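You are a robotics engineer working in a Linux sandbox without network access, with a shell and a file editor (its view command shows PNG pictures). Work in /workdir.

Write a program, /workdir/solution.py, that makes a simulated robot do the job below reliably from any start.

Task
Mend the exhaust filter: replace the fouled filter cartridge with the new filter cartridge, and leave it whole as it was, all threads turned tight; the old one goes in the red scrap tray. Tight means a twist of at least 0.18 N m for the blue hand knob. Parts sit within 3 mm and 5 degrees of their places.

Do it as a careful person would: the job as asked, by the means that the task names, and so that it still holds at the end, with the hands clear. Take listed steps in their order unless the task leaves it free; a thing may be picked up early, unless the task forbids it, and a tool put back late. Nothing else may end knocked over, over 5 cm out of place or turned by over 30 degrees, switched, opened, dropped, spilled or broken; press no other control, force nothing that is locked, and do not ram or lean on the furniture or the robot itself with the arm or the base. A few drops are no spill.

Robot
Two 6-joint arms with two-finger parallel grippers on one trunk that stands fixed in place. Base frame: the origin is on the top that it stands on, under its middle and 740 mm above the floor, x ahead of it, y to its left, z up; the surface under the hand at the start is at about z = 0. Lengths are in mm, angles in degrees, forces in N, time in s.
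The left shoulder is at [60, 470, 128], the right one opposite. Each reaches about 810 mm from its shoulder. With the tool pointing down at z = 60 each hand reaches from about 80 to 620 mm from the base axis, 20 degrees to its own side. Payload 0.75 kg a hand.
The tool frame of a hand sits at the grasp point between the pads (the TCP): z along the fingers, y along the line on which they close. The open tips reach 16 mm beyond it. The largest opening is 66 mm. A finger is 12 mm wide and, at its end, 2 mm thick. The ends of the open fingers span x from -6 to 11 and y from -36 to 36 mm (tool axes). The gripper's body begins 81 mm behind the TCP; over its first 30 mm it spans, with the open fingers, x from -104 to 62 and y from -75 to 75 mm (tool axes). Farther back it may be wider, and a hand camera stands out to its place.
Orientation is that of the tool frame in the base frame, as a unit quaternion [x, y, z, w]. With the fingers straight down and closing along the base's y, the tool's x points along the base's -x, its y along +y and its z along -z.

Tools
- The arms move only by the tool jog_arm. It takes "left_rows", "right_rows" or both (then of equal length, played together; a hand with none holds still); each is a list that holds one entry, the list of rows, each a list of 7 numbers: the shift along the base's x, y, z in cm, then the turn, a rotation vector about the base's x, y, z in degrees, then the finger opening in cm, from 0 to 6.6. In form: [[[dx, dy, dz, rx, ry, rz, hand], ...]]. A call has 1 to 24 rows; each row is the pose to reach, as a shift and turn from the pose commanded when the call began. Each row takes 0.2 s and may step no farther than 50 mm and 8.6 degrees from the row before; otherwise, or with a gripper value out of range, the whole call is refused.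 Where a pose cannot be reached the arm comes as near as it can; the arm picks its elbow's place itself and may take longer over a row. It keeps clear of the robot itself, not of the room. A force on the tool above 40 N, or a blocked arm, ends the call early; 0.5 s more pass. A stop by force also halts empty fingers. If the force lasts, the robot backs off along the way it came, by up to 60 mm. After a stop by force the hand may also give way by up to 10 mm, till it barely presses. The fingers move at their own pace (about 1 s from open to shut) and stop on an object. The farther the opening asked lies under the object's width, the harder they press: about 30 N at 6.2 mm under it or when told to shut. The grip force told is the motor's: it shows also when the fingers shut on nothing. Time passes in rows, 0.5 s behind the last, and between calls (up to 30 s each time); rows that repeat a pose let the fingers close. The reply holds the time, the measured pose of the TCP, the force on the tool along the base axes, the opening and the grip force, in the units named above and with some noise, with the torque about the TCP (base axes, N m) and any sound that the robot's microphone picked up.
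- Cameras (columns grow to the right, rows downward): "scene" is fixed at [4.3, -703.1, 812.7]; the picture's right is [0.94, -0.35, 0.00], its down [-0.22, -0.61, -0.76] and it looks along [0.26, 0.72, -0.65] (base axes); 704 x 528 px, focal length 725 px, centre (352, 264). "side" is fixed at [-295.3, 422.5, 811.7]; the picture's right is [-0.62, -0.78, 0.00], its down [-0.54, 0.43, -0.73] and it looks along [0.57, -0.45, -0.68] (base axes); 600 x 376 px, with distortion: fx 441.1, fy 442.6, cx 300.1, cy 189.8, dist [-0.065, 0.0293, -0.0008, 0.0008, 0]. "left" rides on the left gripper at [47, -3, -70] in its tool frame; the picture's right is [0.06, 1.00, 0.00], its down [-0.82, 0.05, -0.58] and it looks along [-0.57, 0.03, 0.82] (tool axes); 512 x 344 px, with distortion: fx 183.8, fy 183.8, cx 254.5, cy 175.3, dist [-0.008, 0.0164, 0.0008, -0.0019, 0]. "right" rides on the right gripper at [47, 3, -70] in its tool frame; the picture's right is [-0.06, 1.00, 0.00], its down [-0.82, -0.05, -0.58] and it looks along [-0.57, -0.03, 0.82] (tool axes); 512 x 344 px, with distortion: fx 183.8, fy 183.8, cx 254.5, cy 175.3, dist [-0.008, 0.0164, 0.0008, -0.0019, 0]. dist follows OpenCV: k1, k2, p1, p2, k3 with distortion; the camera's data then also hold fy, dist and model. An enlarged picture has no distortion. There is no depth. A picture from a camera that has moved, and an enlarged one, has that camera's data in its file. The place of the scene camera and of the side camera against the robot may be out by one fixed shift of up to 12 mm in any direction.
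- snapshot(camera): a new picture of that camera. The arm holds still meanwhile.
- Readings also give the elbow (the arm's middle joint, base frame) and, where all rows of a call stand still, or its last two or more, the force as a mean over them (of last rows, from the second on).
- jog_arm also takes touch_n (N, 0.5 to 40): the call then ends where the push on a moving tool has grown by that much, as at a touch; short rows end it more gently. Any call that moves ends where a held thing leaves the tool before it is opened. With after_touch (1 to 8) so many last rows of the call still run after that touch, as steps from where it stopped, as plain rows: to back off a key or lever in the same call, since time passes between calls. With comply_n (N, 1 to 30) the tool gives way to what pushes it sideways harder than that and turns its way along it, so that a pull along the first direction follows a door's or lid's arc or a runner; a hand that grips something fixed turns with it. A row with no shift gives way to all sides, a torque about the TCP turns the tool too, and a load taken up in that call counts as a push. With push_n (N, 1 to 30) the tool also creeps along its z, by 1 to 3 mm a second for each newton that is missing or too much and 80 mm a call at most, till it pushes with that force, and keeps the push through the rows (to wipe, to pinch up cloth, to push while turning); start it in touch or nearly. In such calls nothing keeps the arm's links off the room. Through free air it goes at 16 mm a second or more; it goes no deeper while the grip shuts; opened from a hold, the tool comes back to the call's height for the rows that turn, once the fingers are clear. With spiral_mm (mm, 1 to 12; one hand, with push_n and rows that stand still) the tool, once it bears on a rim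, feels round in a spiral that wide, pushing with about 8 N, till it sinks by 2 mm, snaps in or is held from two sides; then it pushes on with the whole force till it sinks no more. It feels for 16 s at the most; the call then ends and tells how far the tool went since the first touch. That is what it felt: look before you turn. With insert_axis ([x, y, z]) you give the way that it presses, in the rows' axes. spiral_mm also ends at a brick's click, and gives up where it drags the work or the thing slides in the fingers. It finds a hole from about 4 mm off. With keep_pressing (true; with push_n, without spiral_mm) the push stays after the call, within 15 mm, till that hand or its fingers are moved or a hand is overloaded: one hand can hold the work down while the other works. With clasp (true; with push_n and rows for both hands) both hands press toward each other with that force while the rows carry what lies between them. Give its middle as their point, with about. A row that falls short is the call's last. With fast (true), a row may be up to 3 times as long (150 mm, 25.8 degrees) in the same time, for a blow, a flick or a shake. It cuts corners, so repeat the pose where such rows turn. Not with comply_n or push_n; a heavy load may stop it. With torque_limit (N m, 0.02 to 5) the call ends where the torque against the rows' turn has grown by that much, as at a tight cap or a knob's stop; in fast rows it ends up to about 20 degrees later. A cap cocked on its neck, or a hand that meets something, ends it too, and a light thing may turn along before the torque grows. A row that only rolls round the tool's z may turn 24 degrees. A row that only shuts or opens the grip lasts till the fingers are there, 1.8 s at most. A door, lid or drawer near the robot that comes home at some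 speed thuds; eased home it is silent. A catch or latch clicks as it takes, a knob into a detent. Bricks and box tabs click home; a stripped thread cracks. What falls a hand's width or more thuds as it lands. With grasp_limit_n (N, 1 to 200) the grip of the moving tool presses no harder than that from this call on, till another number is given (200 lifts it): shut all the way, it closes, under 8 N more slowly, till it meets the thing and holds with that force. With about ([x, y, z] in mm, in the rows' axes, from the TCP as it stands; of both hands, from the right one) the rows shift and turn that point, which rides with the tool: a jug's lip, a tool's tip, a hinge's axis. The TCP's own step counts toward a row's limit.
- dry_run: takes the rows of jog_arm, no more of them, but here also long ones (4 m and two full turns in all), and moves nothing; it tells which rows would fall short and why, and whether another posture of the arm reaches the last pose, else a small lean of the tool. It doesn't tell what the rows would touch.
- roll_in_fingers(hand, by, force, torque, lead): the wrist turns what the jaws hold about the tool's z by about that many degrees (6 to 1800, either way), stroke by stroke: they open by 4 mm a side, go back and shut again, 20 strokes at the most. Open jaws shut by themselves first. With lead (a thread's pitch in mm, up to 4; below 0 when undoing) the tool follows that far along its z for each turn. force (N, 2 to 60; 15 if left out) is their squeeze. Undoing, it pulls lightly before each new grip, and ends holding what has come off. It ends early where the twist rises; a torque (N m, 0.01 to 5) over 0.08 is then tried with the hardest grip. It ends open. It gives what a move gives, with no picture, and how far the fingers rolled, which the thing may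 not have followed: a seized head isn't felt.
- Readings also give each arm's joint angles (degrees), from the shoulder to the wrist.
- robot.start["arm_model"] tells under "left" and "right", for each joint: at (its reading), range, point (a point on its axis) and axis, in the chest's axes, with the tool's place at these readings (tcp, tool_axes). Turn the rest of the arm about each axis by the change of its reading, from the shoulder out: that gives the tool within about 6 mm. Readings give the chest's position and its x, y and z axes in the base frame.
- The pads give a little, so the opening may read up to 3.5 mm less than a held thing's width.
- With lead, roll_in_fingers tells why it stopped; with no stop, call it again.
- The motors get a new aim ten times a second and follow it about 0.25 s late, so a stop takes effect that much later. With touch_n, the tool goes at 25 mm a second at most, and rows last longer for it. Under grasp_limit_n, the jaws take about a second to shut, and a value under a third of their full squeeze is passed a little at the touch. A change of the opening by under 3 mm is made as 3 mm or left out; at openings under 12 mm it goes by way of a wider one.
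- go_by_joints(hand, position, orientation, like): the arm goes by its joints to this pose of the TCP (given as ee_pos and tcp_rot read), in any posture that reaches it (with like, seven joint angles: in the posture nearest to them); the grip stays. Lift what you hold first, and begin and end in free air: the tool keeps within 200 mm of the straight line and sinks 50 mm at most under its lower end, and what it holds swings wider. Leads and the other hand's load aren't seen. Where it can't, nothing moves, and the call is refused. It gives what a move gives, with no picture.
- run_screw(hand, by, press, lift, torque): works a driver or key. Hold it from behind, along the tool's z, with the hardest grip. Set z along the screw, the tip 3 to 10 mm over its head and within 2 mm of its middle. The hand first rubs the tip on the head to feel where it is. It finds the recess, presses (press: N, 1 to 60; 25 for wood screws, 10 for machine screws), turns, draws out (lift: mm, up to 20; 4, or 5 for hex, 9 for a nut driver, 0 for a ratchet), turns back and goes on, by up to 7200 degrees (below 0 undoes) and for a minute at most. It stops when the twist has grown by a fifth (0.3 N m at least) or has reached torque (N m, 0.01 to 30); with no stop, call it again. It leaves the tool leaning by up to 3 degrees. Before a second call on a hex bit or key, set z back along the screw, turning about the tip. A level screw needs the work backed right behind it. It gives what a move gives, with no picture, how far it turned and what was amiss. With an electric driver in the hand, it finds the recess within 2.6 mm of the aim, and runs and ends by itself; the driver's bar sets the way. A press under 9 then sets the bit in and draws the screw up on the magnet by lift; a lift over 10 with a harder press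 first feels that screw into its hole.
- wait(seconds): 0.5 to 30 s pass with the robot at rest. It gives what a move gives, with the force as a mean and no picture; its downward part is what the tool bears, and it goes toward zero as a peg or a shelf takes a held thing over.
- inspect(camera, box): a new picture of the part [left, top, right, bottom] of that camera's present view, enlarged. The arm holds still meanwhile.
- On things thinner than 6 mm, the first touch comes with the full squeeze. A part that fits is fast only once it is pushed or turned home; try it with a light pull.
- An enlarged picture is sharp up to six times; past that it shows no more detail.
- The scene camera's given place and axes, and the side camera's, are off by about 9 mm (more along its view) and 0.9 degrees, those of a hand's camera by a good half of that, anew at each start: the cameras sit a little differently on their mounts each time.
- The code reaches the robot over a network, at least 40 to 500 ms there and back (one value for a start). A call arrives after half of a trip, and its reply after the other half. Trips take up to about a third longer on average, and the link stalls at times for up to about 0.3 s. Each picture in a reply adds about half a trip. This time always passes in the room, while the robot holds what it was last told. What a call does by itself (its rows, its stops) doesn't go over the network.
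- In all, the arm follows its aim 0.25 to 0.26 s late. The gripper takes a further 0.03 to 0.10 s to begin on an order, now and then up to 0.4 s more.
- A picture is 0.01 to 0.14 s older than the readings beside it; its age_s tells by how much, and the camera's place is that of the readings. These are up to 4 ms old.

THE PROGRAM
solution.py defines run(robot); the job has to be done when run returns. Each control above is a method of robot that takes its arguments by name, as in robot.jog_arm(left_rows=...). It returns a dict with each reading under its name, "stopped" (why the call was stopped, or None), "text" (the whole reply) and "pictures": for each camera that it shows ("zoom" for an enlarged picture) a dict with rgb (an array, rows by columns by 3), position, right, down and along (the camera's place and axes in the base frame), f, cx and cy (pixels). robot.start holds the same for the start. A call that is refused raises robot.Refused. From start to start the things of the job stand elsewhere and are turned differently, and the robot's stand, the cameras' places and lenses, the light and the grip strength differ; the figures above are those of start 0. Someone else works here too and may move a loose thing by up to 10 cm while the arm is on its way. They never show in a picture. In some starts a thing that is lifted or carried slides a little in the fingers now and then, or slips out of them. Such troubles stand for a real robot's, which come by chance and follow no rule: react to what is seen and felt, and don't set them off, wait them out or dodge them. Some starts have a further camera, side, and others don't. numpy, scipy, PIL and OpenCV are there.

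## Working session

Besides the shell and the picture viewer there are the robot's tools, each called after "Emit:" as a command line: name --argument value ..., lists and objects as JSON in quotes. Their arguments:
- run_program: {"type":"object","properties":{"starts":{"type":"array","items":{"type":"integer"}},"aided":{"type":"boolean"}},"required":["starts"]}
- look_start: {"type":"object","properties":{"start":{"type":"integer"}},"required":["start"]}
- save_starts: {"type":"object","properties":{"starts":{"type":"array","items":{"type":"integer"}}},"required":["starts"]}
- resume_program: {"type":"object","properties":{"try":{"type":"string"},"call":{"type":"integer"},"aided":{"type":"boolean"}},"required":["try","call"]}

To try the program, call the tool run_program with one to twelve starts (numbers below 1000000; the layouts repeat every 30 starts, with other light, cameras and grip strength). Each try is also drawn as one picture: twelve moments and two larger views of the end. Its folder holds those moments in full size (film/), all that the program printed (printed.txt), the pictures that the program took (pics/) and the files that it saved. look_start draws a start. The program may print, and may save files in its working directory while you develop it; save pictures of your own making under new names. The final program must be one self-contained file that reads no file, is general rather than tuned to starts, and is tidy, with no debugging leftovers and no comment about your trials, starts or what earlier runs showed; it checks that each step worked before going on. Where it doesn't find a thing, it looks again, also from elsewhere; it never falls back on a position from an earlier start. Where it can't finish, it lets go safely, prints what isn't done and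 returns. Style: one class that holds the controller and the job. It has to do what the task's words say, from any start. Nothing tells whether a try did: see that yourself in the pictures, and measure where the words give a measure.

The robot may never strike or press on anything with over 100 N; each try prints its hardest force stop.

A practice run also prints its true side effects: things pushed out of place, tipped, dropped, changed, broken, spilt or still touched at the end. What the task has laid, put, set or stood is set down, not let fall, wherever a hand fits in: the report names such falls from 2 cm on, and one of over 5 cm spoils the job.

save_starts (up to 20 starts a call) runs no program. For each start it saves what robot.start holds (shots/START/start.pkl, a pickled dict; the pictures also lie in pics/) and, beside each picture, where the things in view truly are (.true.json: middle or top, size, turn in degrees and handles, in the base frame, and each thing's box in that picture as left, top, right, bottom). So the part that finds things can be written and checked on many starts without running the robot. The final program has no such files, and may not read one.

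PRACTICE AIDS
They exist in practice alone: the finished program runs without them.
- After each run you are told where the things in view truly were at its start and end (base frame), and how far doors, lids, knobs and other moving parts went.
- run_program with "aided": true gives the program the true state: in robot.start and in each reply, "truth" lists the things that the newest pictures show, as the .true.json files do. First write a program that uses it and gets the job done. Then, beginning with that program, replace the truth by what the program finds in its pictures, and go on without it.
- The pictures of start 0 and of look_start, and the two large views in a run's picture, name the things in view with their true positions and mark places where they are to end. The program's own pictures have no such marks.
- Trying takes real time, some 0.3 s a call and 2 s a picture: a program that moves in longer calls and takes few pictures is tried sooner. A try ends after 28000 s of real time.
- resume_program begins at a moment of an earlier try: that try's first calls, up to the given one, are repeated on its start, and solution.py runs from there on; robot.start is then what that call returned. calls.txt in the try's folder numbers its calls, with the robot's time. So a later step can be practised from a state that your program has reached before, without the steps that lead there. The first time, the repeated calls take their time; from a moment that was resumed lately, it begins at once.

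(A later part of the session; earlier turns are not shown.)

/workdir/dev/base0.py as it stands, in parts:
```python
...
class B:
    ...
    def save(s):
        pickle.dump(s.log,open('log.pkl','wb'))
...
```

View /workdir/v/a.png

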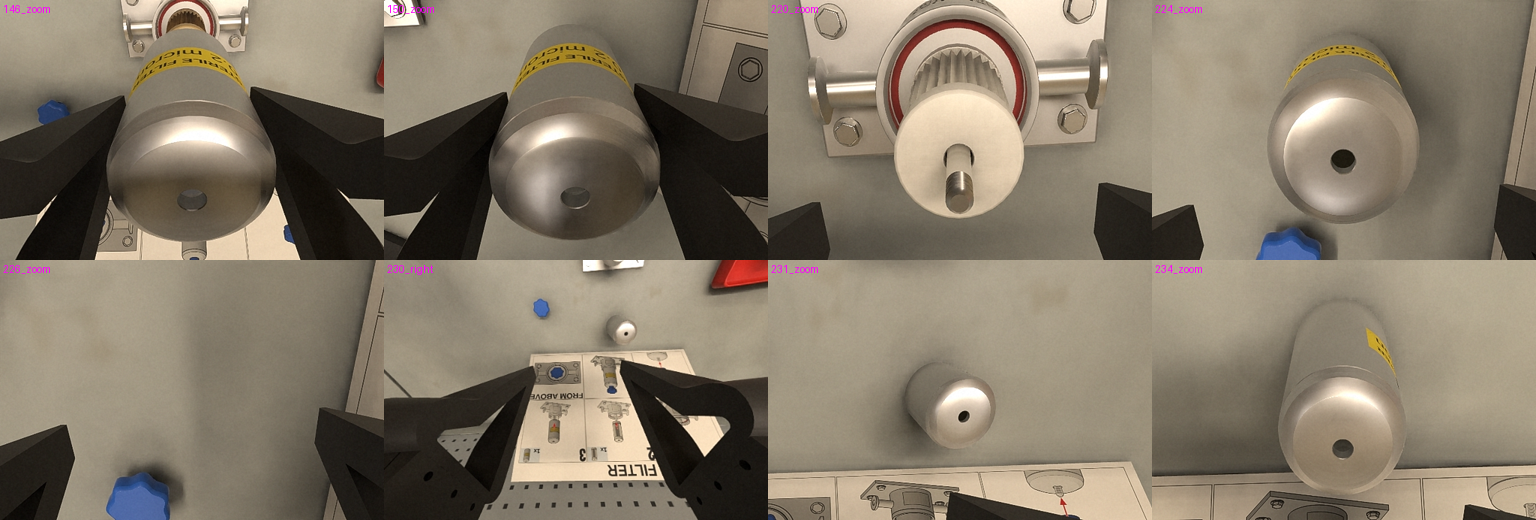

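View /workdir/v/b0.png

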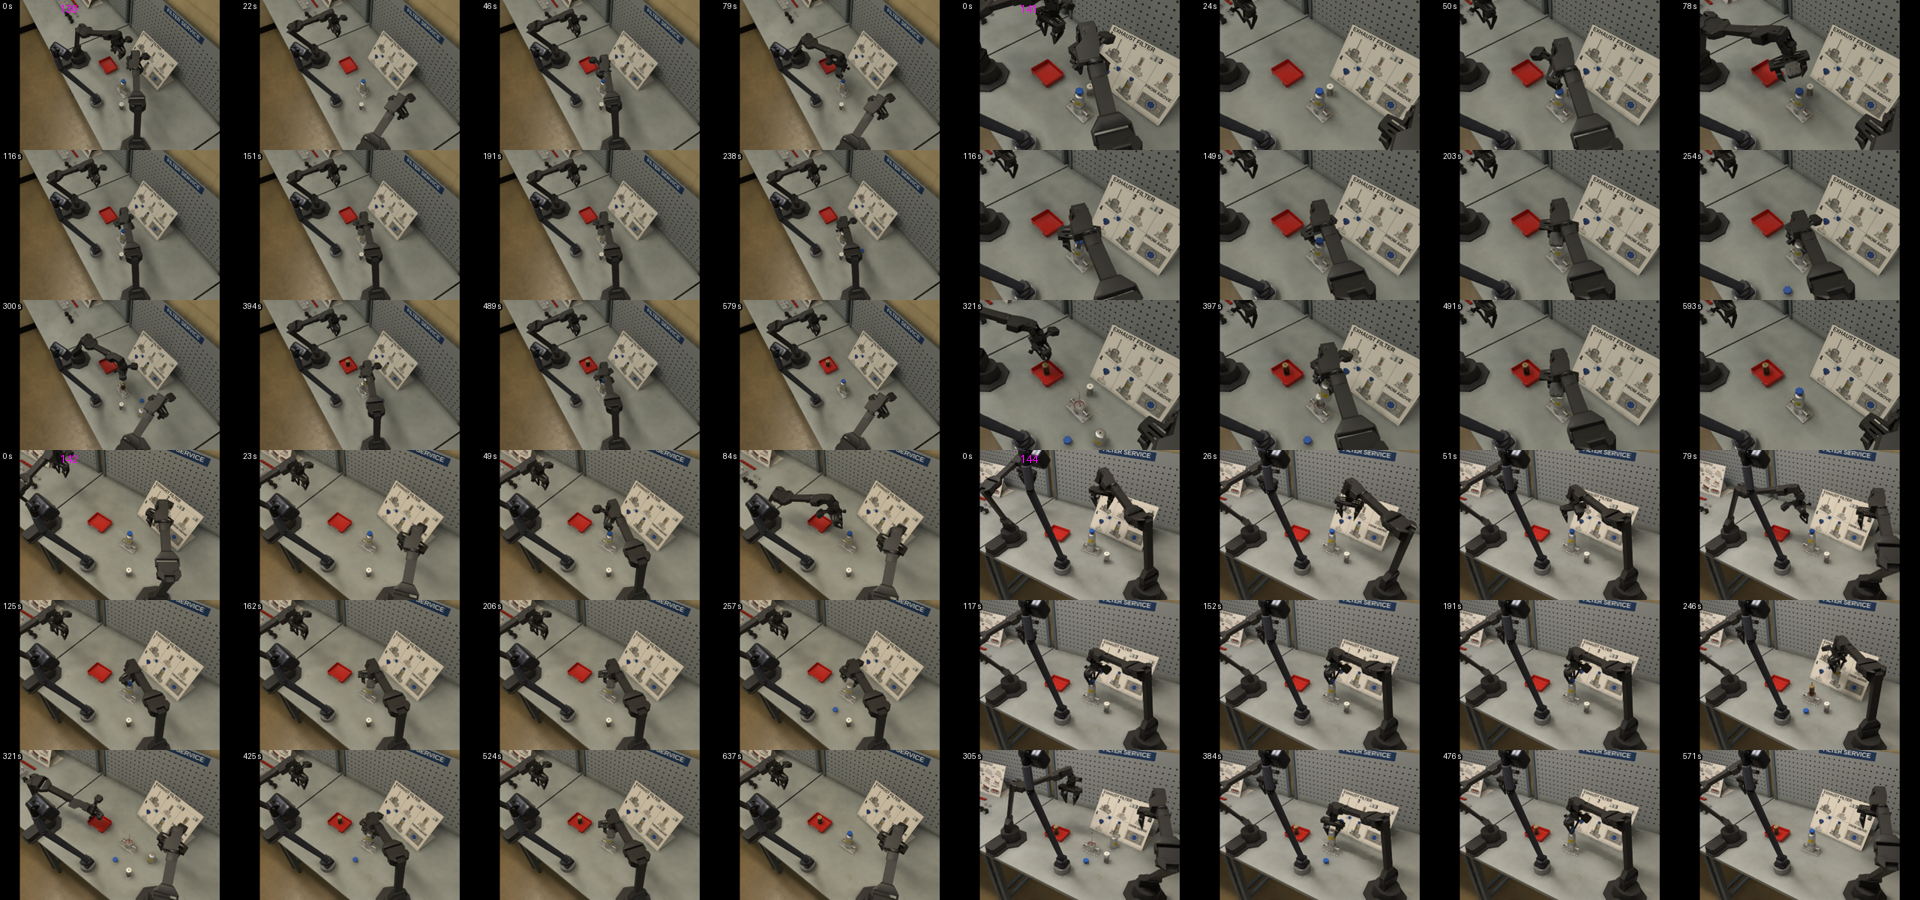

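View /workdir/v/b1.png

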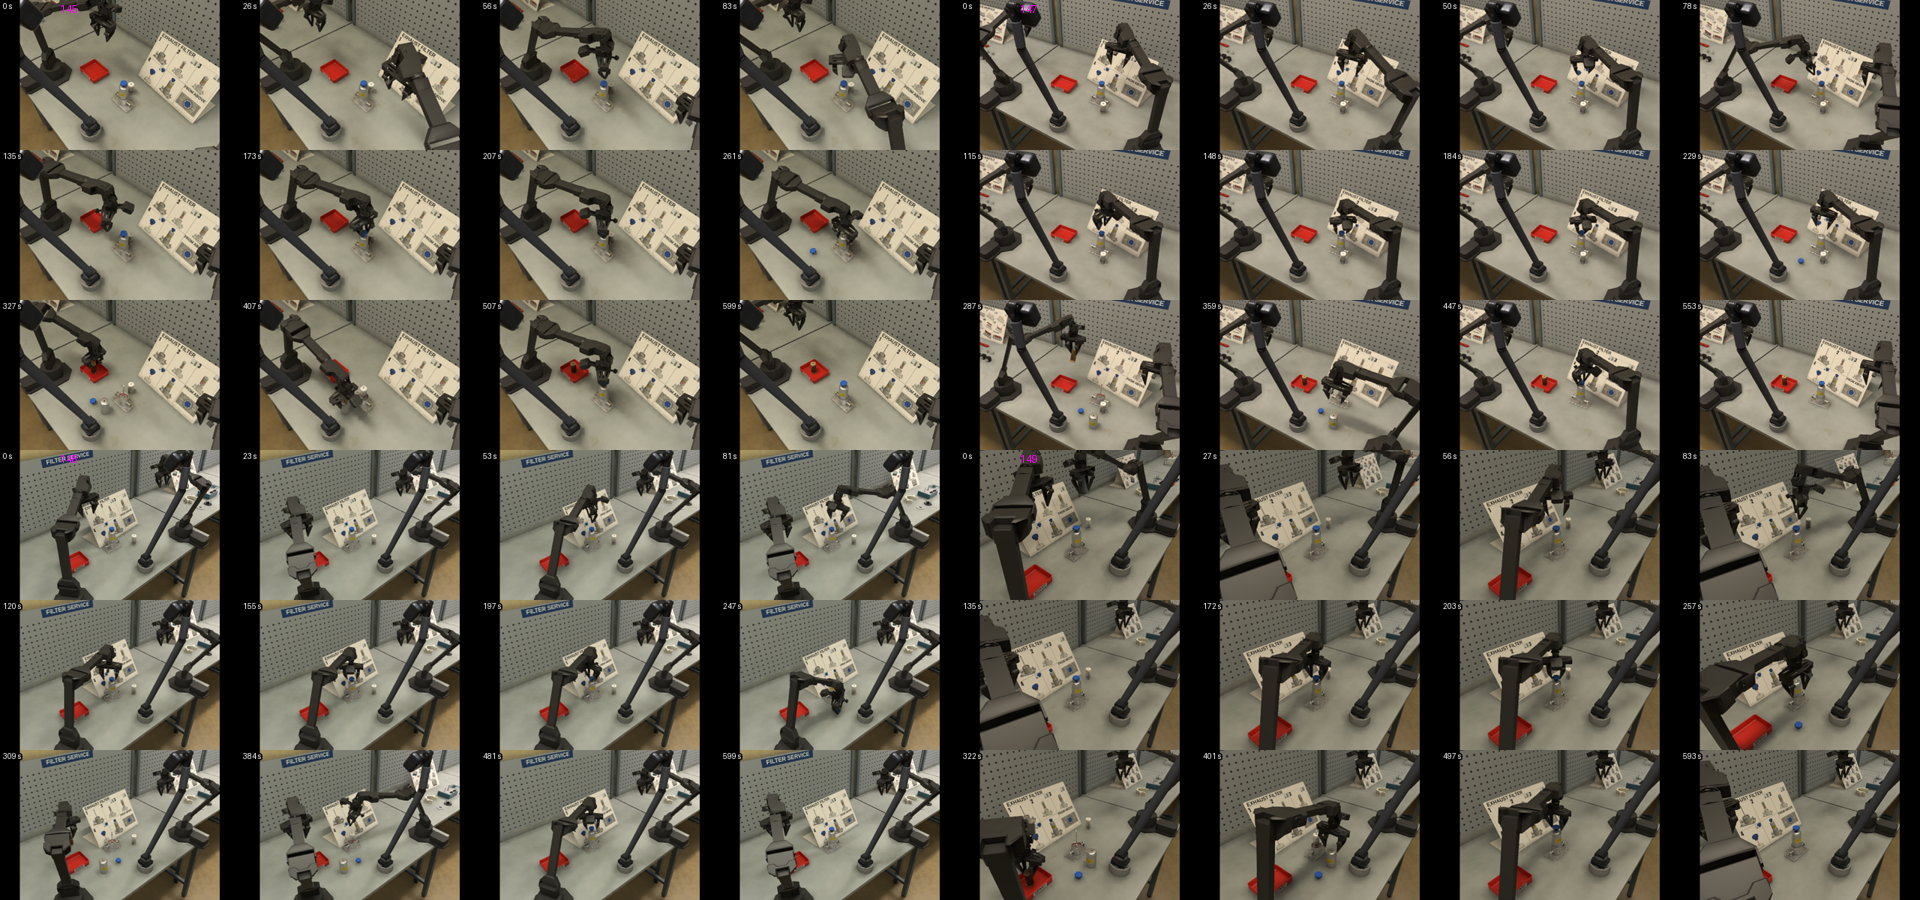

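```bash
cd /workdir; cat > dev/sheet.py <<'EOF'
import sys,glob
from PIL import Image, ImageDraw
r=sys.argv[1]; a=int(sys.argv[2]) if len(sys.argv)>2 else 100
fs=[f for f in sorted(glob.glob(f'/workdir/runs/{r}/pics/*.png')) if int(f.split('/')[-1][:3])>=a]
W,H,N=192,130,9
o=Image.new('RGB',(N*W,H*((len(fs)+N-1)//N)))
for i,f in enumerate(fs):
    im=Image.open(f).convert('RGB').resize((W,H)); ImageDraw.Draw(im).text((3,3),f.split('/')[-1][:3],fill=(255,0,255)); o.paste(im,(i%N*W,i//N*H))
o.save(f'/workdir/v/sheet_{r}.png')
EOF
python3 dev/sheet.py 051_start140; python3 dev/sheet.py 051_start146; cmp solution.py dev/solution_v6.py && echo final
```

```text
final
```

View /workdir/v/sheet_051_start140.png

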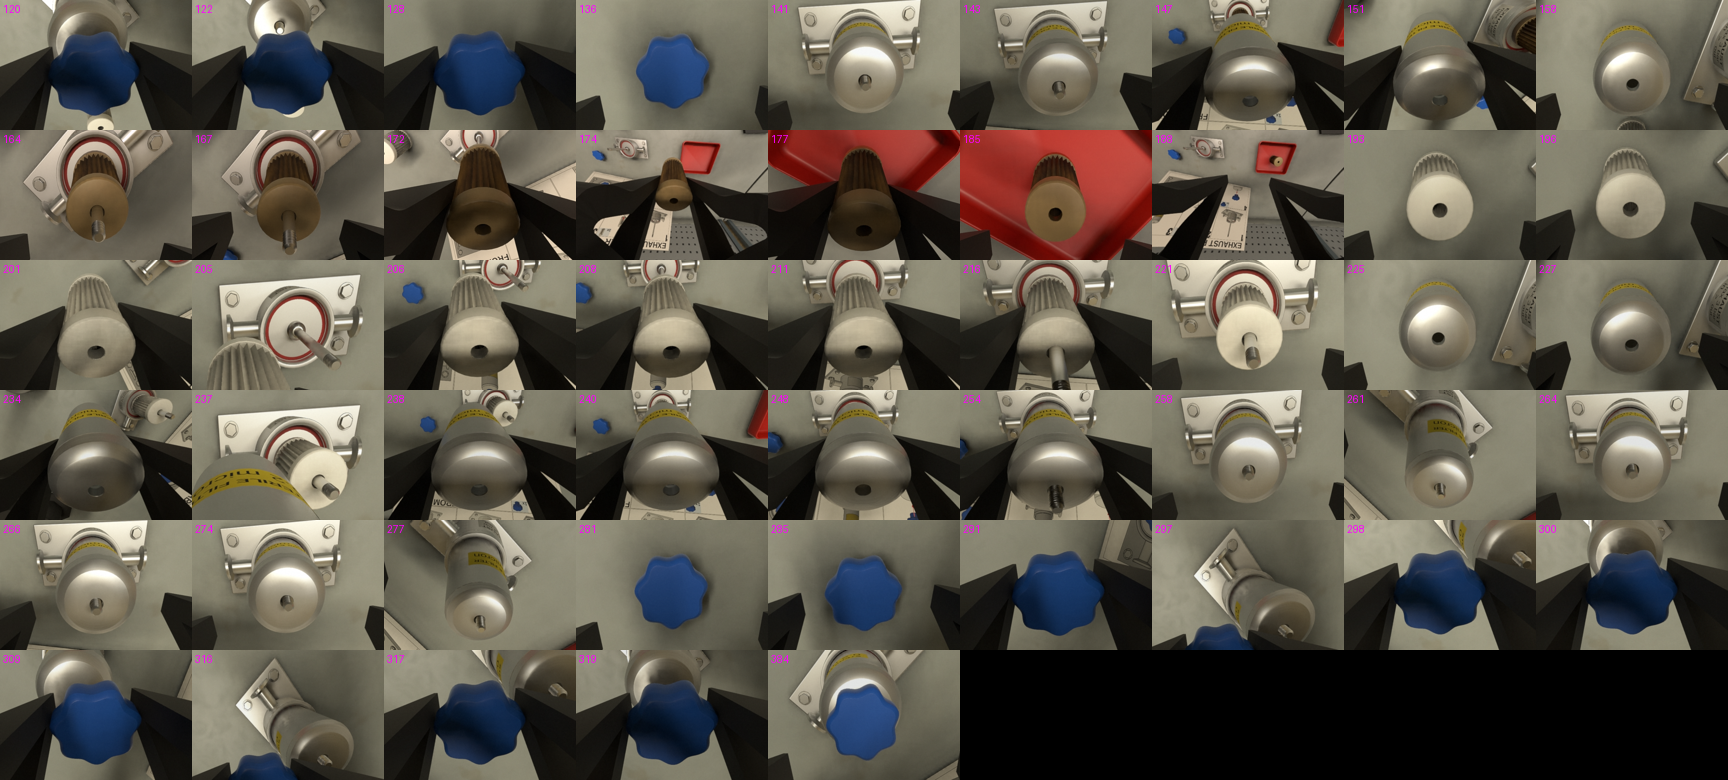

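View /workdir/v/sheet_051_start146.png

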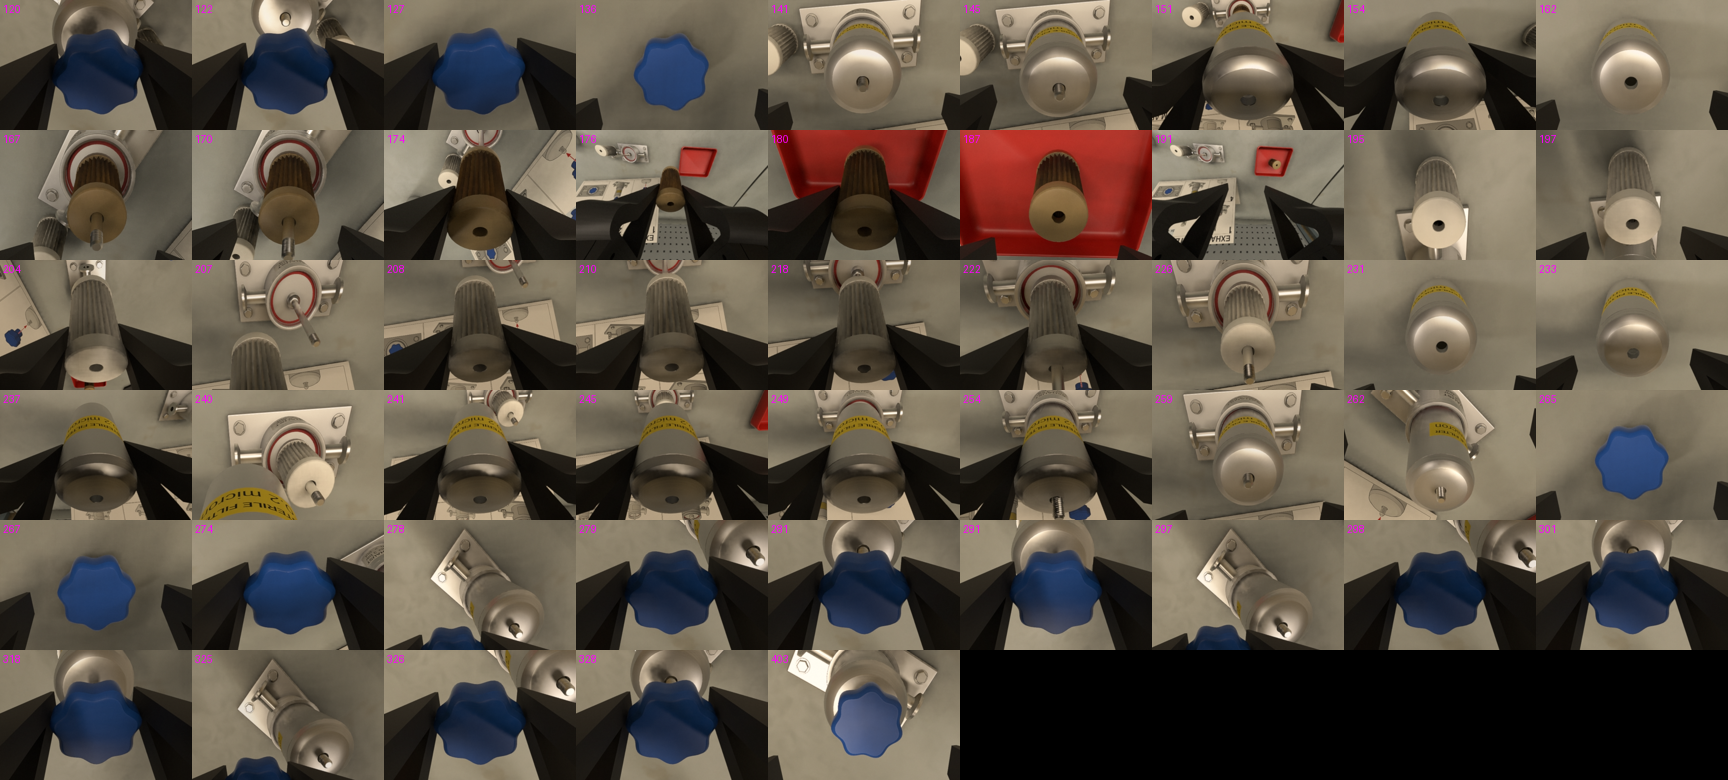

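Emit:
run_program --starts '[151,152,153,154,155,156,157,158,159,160,161,162]'

```text
start 151: the program ran to its end; ended at 549 s after 300 calls; force stops 0; side effects: none; picture: runs/053_start151/film.png
truly, at the start (base frame, mm): new filter cartridge middle [55.0, -68.0, 37.0], turned 166.0 degrees; steel filter dome middle [235.0, -20.0, 92.0], turned -90.0 degrees; blue hand knob middle [235.0, -20.0, 150.0], turned -90.0 degrees; scrap top [255.0, 265.0, 4.0], turned -90.0 degrees; red scrap tray middle [255.0, 265.0, 18.0], turned -90.0 degrees; filter leaflet middle [420.0, -165.0, 133.0], turned -87.0 degrees
truly, at the end (base frame, mm): new filter cartridge middle [235.0, -20.0, 83.0], turned 46.0 degrees; steel filter dome middle [235.0, -20.0, 92.0], turned -90.0 degrees; blue hand knob middle [235.0, -20.0, 150.0], turned -21.0 degrees; fouled filter cartridge middle [256.0, 268.0, 41.0], turned -14.0 degrees; scrap top [255.0, 265.0, 4.0], turned -90.0 degrees; red scrap tray middle [255.0, 265.0, 18.0], turned -90.0 degrees; filter leaflet middle [420.0, -165.0, 133.0], turned -87.0 degrees
The cartridge is changed and the knob is tight.

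start 152: the program ran to its end; ended at 755 s after 322 calls; force stops 0; side effects: none; picture: runs/053_start152/film.png
truly, at the start (base frame, mm): new filter cartridge middle [279.0, -26.0, 37.0], turned -93.0 degrees; steel filter dome middle [285.0, -120.0, 92.0], turned -90.0 degrees; blue hand knob middle [285.0, -120.0, 150.0], turned -90.0 degrees; scrap top [305.0, 165.0, 4.0], turned -90.0 degrees; red scrap tray middle [305.0, 165.0, 18.0], turned -90.0 degrees; filter leaflet middle [588.0, -50.0, 133.0], turned -110.0 degrees
truly, at the end (base frame, mm): new filter cartridge middle [285.0, -120.0, 83.0], turned 175.0 degrees; steel filter dome middle [285.0, -120.0, 92.0], turned -91.0 degrees; blue hand knob middle [285.0, -120.0, 150.0], turned -28.0 degrees; fouled filter cartridge middle [306.0, 170.0, 41.0], turned -15.0 degrees; scrap top [305.0, 165.0, 4.0], turned -90.0 degrees; red scrap tray middle [305.0, 165.0, 18.0], turned -90.0 degrees
The cartridge is changed and the knob is tight.

start 153: the program ran to its end; ended at 533 s after 277 calls; force stops 0; side effects: none; picture: runs/053_start153/film.png
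truly, at the start (base frame, mm): new filter cartridge middle [190.0, -191.0, 37.0], turned 133.0 degrees; steel filter dome middle [185.0, -70.0, 92.0], turned -90.0 degrees; blue hand knob middle [185.0, -70.0, 150.0], turned -90.0 degrees; scrap top [205.0, 215.0, 4.0], turned -90.0 degrees; filter leaflet middle [451.0, -53.0, 133.0], turned -96.0 degrees; red scrap tray middle [205.0, 215.0, 18.0], turned -90.0 degrees
truly, at the end (base frame, mm): new filter cartridge middle [185.0, -70.0, 83.0], turned 135.0 degrees; steel filter dome middle [185.0, -69.0, 92.0], turned -90.0 degrees; blue hand knob middle [185.0, -70.0, 150.0], turned -28.0 degrees; fouled filter cartridge middle [206.0, 218.0, 41.0], turned -15.0 degrees; scrap top [205.0, 215.0, 4.0], turned -90.0 degrees; red scrap tray middle [205.0, 215.0, 18.0], turned -90.0 degrees
The cartridge is changed and the knob is tight.

start 154: the program ran to its end; ended at 1022 s after 468 calls; force stops 0; side effects: none; picture: runs/053_start154/film.png
truly, at the start (base frame, mm): new filter cartridge middle [358.0, 94.0, 37.0], turned -144.0 degrees; steel filter dome middle [285.0, 30.0, 92.0], turned -90.0 degrees; blue hand knob middle [285.0, 30.0, 150.0], turned -90.0 degrees; scrap top [305.0, 315.0, 4.0], turned -90.0 degrees; red scrap tray middle [305.0, 315.0, 18.0], turned -90.0 degrees; filter leaflet middle [610.0, 127.0, 133.0], turned -99.0 degrees
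truly, at the end (base frame, mm): new filter cartridge middle [285.0, 30.0, 83.0], turned 166.0 degrees; steel filter dome middle [285.0, 30.0, 92.0], turned -90.0 degrees; blue hand knob middle [285.0, 30.0, 150.0], turned -23.0 degrees; fouled filter cartridge middle [302.0, 320.0, 41.0], turned -90.0 degrees; scrap top [305.0, 315.0, 4.0], turned -90.0 degrees; red scrap tray middle [305.0, 315.0, 18.0], turned -90.0 degrees
The cartridge is changed and the knob is tight.

start 155: the program ran to its end; ended at 573 s after 301 calls; force stops 0; side effects: none; picture: runs/053_start155/film.png
truly, at the start (base frame, mm): new filter cartridge middle [338.0, -181.0, 37.0], turned -145.0 degrees; steel filter dome middle [285.0, -120.0, 92.0], turned -90.0 degrees; blue hand knob middle [285.0, -120.0, 150.0], turned -90.0 degrees; scrap top [305.0, 165.0, 4.0], turned -90.0 degrees; filter leaflet middle [550.0, -90.0, 133.0], turned -84.0 degrees; red scrap tray middle [305.0, 165.0, 18.0], turned -90.0 degrees
truly, at the end (base frame, mm): new filter cartridge middle [285.0, -120.0, 83.0], turned 79.0 degrees; steel filter dome middle [285.0, -119.0, 92.0], turned -91.0 degrees; blue hand knob middle [285.0, -120.0, 150.0], turned -23.0 degrees; fouled filter cartridge middle [309.0, 167.0, 41.0], turned -16.0 degrees; scrap top [305.0, 165.0, 4.0], turned -90.0 degrees; red scrap tray middle [305.0, 165.0, 18.0], turned -90.0 degrees
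The cartridge is changed and the knob is tight.

start 156: the program ran to its end; ended at 624 s after 308 calls; force stops 0; side effects: none; picture: runs/053_start156/film.png
truly, at the start (base frame, mm): new filter cartridge middle [161.0, -214.0, 37.0], turned -103.0 degrees; steel filter dome middle [185.0, -70.0, 92.0], turned -90.0 degrees; blue hand knob middle [185.0, -70.0, 150.0], turned -90.0 degrees; scrap top [205.0, 215.0, 4.0], turned -90.0 degrees; red scrap tray middle [205.0, 215.0, 18.0], turned -90.0 degrees; filter leaflet middle [529.0, -61.0, 133.0], turned -97.0 degrees
truly, at the end (base frame, mm): new filter cartridge middle [185.0, -70.0, 83.0], turned -104.0 degrees; steel filter dome middle [185.0, -69.0, 92.0], turned -90.0 degrees; blue hand knob middle [185.0, -70.0, 150.0], turned -20.0 degrees; fouled filter cartridge middle [207.0, 218.0, 41.0], turned -19.0 degrees; scrap top [205.0, 215.0, 4.0], turned -90.0 degrees; red scrap tray middle [205.0, 215.0, 18.0], turned -90.0 degrees
The cartridge is changed and the knob is tight.

start 157: the program ran to its end; ended at 641 s after 301 calls; force stops 0; side effects: none; picture: runs/053_start157/film.png
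truly, at the start (base frame, mm): new filter cartridge middle [246.0, 5.0, 37.0], turned -133.0 degrees; steel filter dome middle [185.0, -20.0, 92.0], turned -90.0 degrees; blue hand knob middle [185.0, -20.0, 150.0], turned -90.0 degrees; scrap top [205.0, 265.0, 4.0], turned -90.0 degrees; red scrap tray middle [205.0, 265.0, 18.0], turned -90.0 degrees; filter leaflet middle [513.0, -25.0, 133.0], turned -90.0 degrees
truly, at the end (base frame, mm): new filter cartridge middle [185.0, -20.0, 83.0], turned 18.0 degrees; steel filter dome middle [185.0, -21.0, 92.0], turned -89.0 degrees; blue hand knob middle [185.0, -20.0, 150.0], turned -21.0 degrees; fouled filter cartridge middle [204.0, 266.0, 41.0], turned -16.0 degrees; scrap top [205.0, 265.0, 4.0], turned -90.0 degrees; red scrap tray middle [205.0, 265.0, 18.0], turned -90.0 degrees
The cartridge is changed and the knob is tight.

start 158: the program ran to its end; ended at 888 s after 418 calls; force stops 0; side effects: none; picture: runs/053_start158/film.png
truly, at the start (base frame, mm): new filter cartridge middle [287.0, -223.0, 37.0], turned -102.0 degrees; steel filter dome middle [185.0, -20.0, 92.0], turned -90.0 degrees; blue hand knob middle [185.0, -20.0, 150.0], turned -90.0 degrees; scrap top [205.0, 265.0, 4.0], turned -90.0 degrees; filter leaflet middle [454.0, -132.0, 133.0], turned -80.0 degrees; red scrap tray middle [205.0, 265.0, 18.0], turned -90.0 degrees
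truly, at the end (base frame, mm): new filter cartridge middle [185.0, -20.0, 83.0], turned -15.0 degrees; steel filter dome middle [185.0, -19.0, 92.0], turned -90.0 degrees; blue hand knob middle [185.0, -20.0, 150.0], turned -12.0 degrees; fouled filter cartridge middle [205.0, 267.0, 41.0], turned 0.0 degrees; scrap top [205.0, 265.0, 4.0], turned -90.0 degrees; red scrap tray middle [205.0, 265.0, 18.0], turned -90.0 degrees; filter leaflet middle [454.0, -132.0, 133.0], turned -80.0 degrees
The cartridge is changed and the knob is tight.

start 159: the program ran to its end; ended at 650 s after 328 calls; force stops 0; side effects: none; picture: runs/053_start159/film.png
truly, at the start (base frame, mm): new filter cartridge middle [191.0, 55.0, 37.0], turned 2.0 degrees; steel filter dome middle [235.0, -20.0, 92.0], turned -90.0 degrees; blue hand knob middle [235.0, -20.0, 150.0], turned -90.0 degrees; scrap top [255.0, 265.0, 4.0], turned -90.0 degrees; red scrap tray middle [255.0, 265.0, 18.0], turned -90.0 degrees
truly, at the end (base frame, mm): new filter cartridge middle [235.0, -20.0, 83.0], turned 60.0 degrees; steel filter dome middle [235.0, -19.0, 92.0], turned -90.0 degrees; blue hand knob middle [235.0, -20.0, 150.0], turned -31.0 degrees; fouled filter cartridge middle [249.0, 281.0, 41.0], turned -1.0 degrees; scrap top [255.0, 265.0, 4.0], turned -90.0 degrees; red scrap tray middle [255.0, 265.0, 18.0], turned -90.0 degrees; filter leaflet middle [461.0, -94.0, 133.0], turned -79.0 degrees
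The cartridge is changed and the knob is tight.

start 160: the program ran to its end; ended at 621 s after 303 calls; force stops 0; side effects: none; picture: runs/053_start160/film.png
truly, at the start (base frame, mm): new filter cartridge middle [301.0, -243.0, 37.0], turned 88.0 degrees; steel filter dome middle [235.0, -70.0, 92.0], turned -90.0 degrees; blue hand knob middle [235.0, -70.0, 150.0], turned -90.0 degrees; scrap top [255.0, 215.0, 4.0], turned -90.0 degrees; filter leaflet middle [508.0, -82.0, 133.0], turned -102.0 degrees; red scrap tray middle [255.0, 215.0, 18.0], turned -90.0 degrees
truly, at the end (base frame, mm): new filter cartridge middle [235.0, -70.0, 83.0], turned 15.0 degrees; steel filter dome middle [236.0, -70.0, 92.0], turned -90.0 degrees; blue hand knob middle [235.0, -70.0, 150.0], turned -31.0 degrees; fouled filter cartridge middle [252.0, 216.0, 41.0], turned -16.0 degrees; scrap top [255.0, 215.0, 4.0], turned -90.0 degrees; red scrap tray middle [255.0, 215.0, 18.0], turned -90.0 degrees
The cartridge is changed and the knob is tight.

start 161: the program ran to its end; ended at 693 s after 330 calls; force stops 0; side effects: none; picture: runs/053_start161/film.png
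truly, at the start (base frame, mm): new filter cartridge middle [224.0, -174.0, 37.0], turned 0.0 degrees; steel filter dome middle [285.0, -20.0, 92.0], turned -90.0 degrees; blue hand knob middle [285.0, -20.0, 150.0], turned -90.0 degrees; scrap top [305.0, 265.0, 4.0], turned -90.0 degrees; red scrap tray middle [305.0, 265.0, 18.0], turned -90.0 degrees; filter leaflet middle [530.0, -1.0, 133.0], turned -91.0 degrees
truly, at the end (base frame, mm): new filter cartridge middle [285.0, -20.0, 83.0], turned -37.0 degrees; steel filter dome middle [285.0, -19.0, 92.0], turned -89.0 degrees; blue hand knob middle [285.0, -20.0, 150.0], turned -26.0 degrees; fouled filter cartridge middle [303.0, 267.0, 41.0], turned -19.0 degrees; scrap top [305.0, 265.0, 4.0], turned -90.0 degrees; red scrap tray middle [305.0, 265.0, 18.0], turned -90.0 degrees
The cartridge is changed and the knob is tight.

start 162: the program ran to its end; ended at 672 s after 340 calls; force stops 0; side effects: none; picture: runs/053_start162/film.png
truly, at the start (base frame, mm): new filter cartridge middle [17.0, -99.0, 37.0], turned -116.0 degrees; steel filter dome middle [185.0, -70.0, 92.0], turned -90.0 degrees; blue hand knob middle [185.0, -70.0, 150.0], turned -90.0 degrees; scrap top [205.0, 215.0, 4.0], turned -90.0 degrees; filter leaflet middle [424.0, -150.0, 133.0], turned -106.0 degrees; red scrap tray middle [205.0, 215.0, 18.0], turned -90.0 degrees
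truly, at the end (base frame, mm): new filter cartridge middle [185.0, -70.0, 83.0], turned 124.0 degrees; steel filter dome middle [185.0, -71.0, 92.0], turned -88.0 degrees; blue hand knob middle [185.0, -70.0, 150.0], turned -36.0 degrees; fouled filter cartridge middle [209.0, 221.0, 41.0], turned 1.0 degrees; scrap top [205.0, 215.0, 4.0], turned -90.0 degrees; red scrap tray middle [205.0, 215.0, 18.0], turned -90.0 degrees; filter leaflet middle [424.0, -150.0, 133.0], turned -106.0 degrees
The cartridge is changed and the knob is tight.
```

```bash
cd /workdir; for s in $(seq 151 162); do d=runs/053_start$s; echo "$s: calls $(wc -l < $d/calls.txt) snapshots $(grep -c snapshot $d/calls.txt) inspects $(grep -c inspect $d/calls.txt) | snapshot calls: $(grep snapshot $d/calls.txt | awk '{printf "%s ", $1}')"; python3 dev/sheet.py 053_start$s; done
```

```text
151: calls 300 snapshots 11 inspects 50 | snapshot calls: 2 3 9 11 13 16 18 20 40 144 157 
152: calls 322 snapshots 12 inspects 56 | snapshot calls: 2 3 9 11 13 16 18 20 40 135 148 196 
153: calls 277 snapshots 11 inspects 49 | snapshot calls: 2 3 9 11 13 16 18 20 40 135 148 
154: calls 468 snapshots 15 inspects 89 | snapshot calls: 2 3 9 11 13 16 18 20 41 123 138 151 227 278 284 
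155: calls 301 snapshots 11 inspects 49 | snapshot calls: 2 3 9 11 13 16 18 20 40 140 154 
156: calls 308 snapshots 11 inspects 49 | snapshot calls: 2 3 9 11 13 16 18 20 40 144 157 
157: calls 301 snapshots 11 inspects 53 | snapshot calls: 2 3 9 11 13 16 18 20 39 135 148 
158: calls 418 snapshots 14 inspects 77 | snapshot calls: 2 3 9 11 13 16 18 20 40 122 135 148 195 225 
159: calls 328 snapshots 11 inspects 56 | snapshot calls: 2 3 9 11 13 16 18 20 41 145 158 
160: calls 303 snapshots 11 inspects 49 | snapshot calls: 2 3 9 11 13 16 18 20 40 138 151 
161: calls 330 snapshots 12 inspects 52 | snapshot calls: 2 3 9 11 13 16 18 20 40 100 138 152 
162: calls 340 snapshots 11 inspects 56 | snapshot calls: 2 3 9 11 13 16 18 20 40 152 166 
```

View /workdir/v/sheet_053_start154.png

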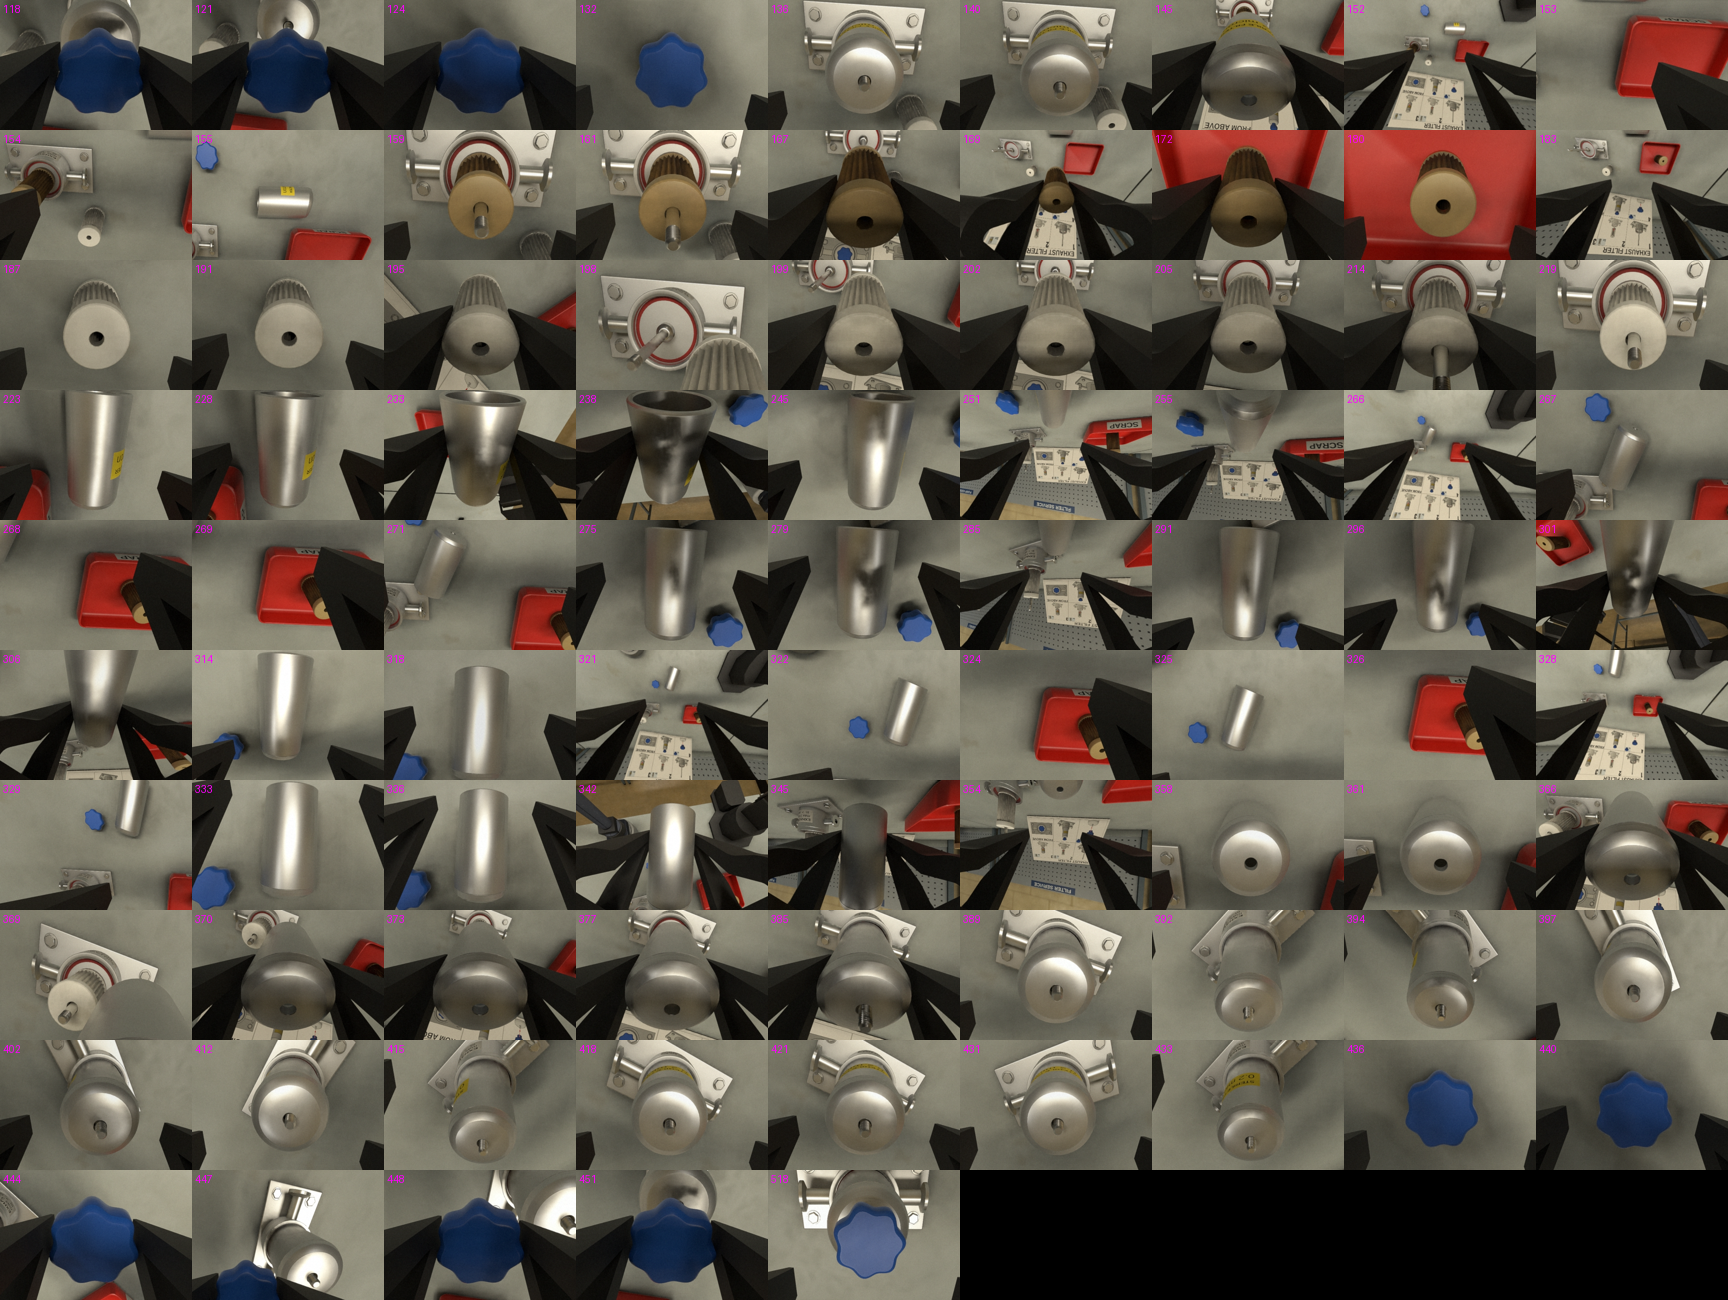

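View /workdir/v/sheet_053_start158.png

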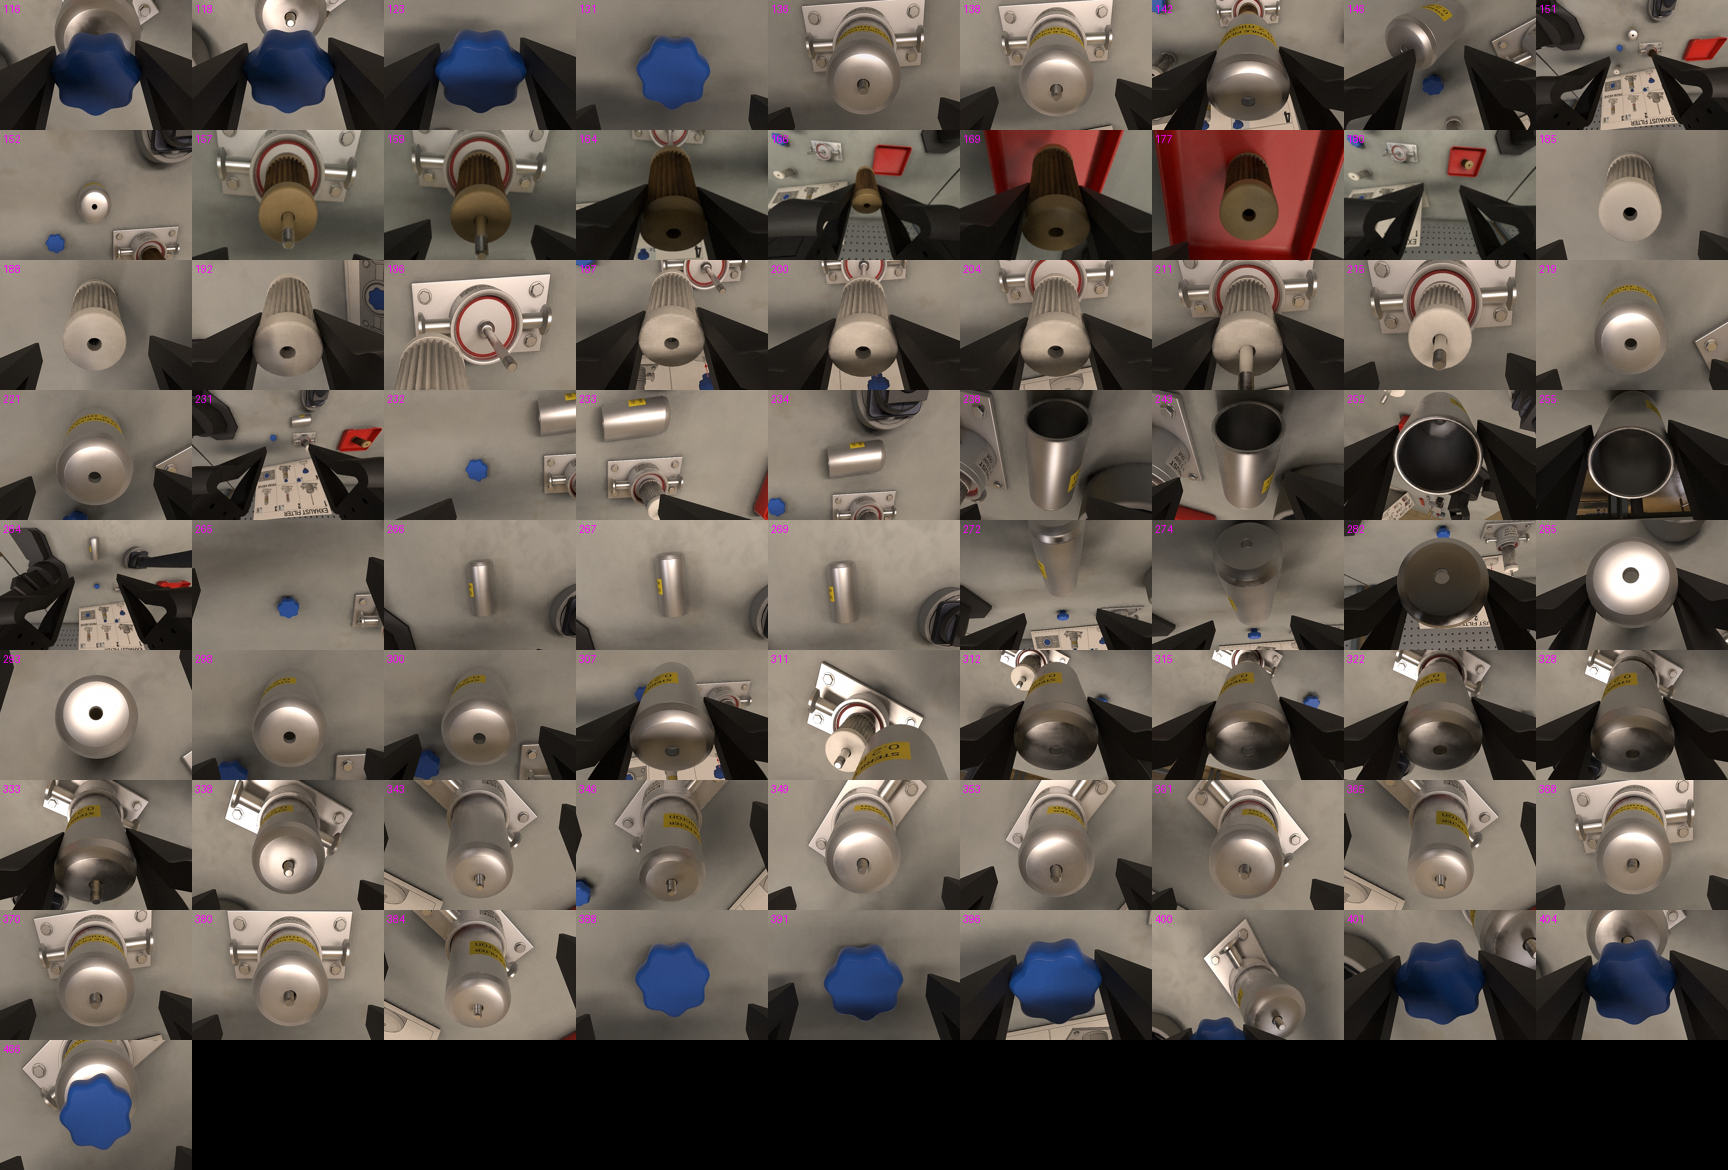

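```bash
cd /workdir; python3 - <<'EOF'
from PIL import Image, ImageDraw
for name,ss in (('c0',(152,161)),('c1',(159,162))):
    ims=[Image.open(f'v/sheet_053_start{s}.png') for s in ss]
    o=Image.new('RGB',(ims[0].width,sum(i.height+12 for i in ims)),(255,255,255)); y=0
    for i in ims: o.paste(i,(0,y)); y+=i.height+12
    o.resize((int(o.width*.85),int(o.height*.85))).save(f'v/{name}.png')
for k,ss in enumerate(([151,152,153,154,155,156],[157,158,159,160,161,162])):
    o=Image.new('RGB',(2*896,3*420))
    for i,s in enumerate(ss):
        im=Image.open(f'runs/053_start{s}/film.png').convert('RGB').crop((0,0,1280,600)).resize((896,420)); ImageDraw.Draw(im).text((60,3),str(s),fill=(255,0,255)); o.paste(im,(i%2*896,i//2*420))
    o.save(f'v/b{k}.png')
EOF
```

```text
(no output)
```

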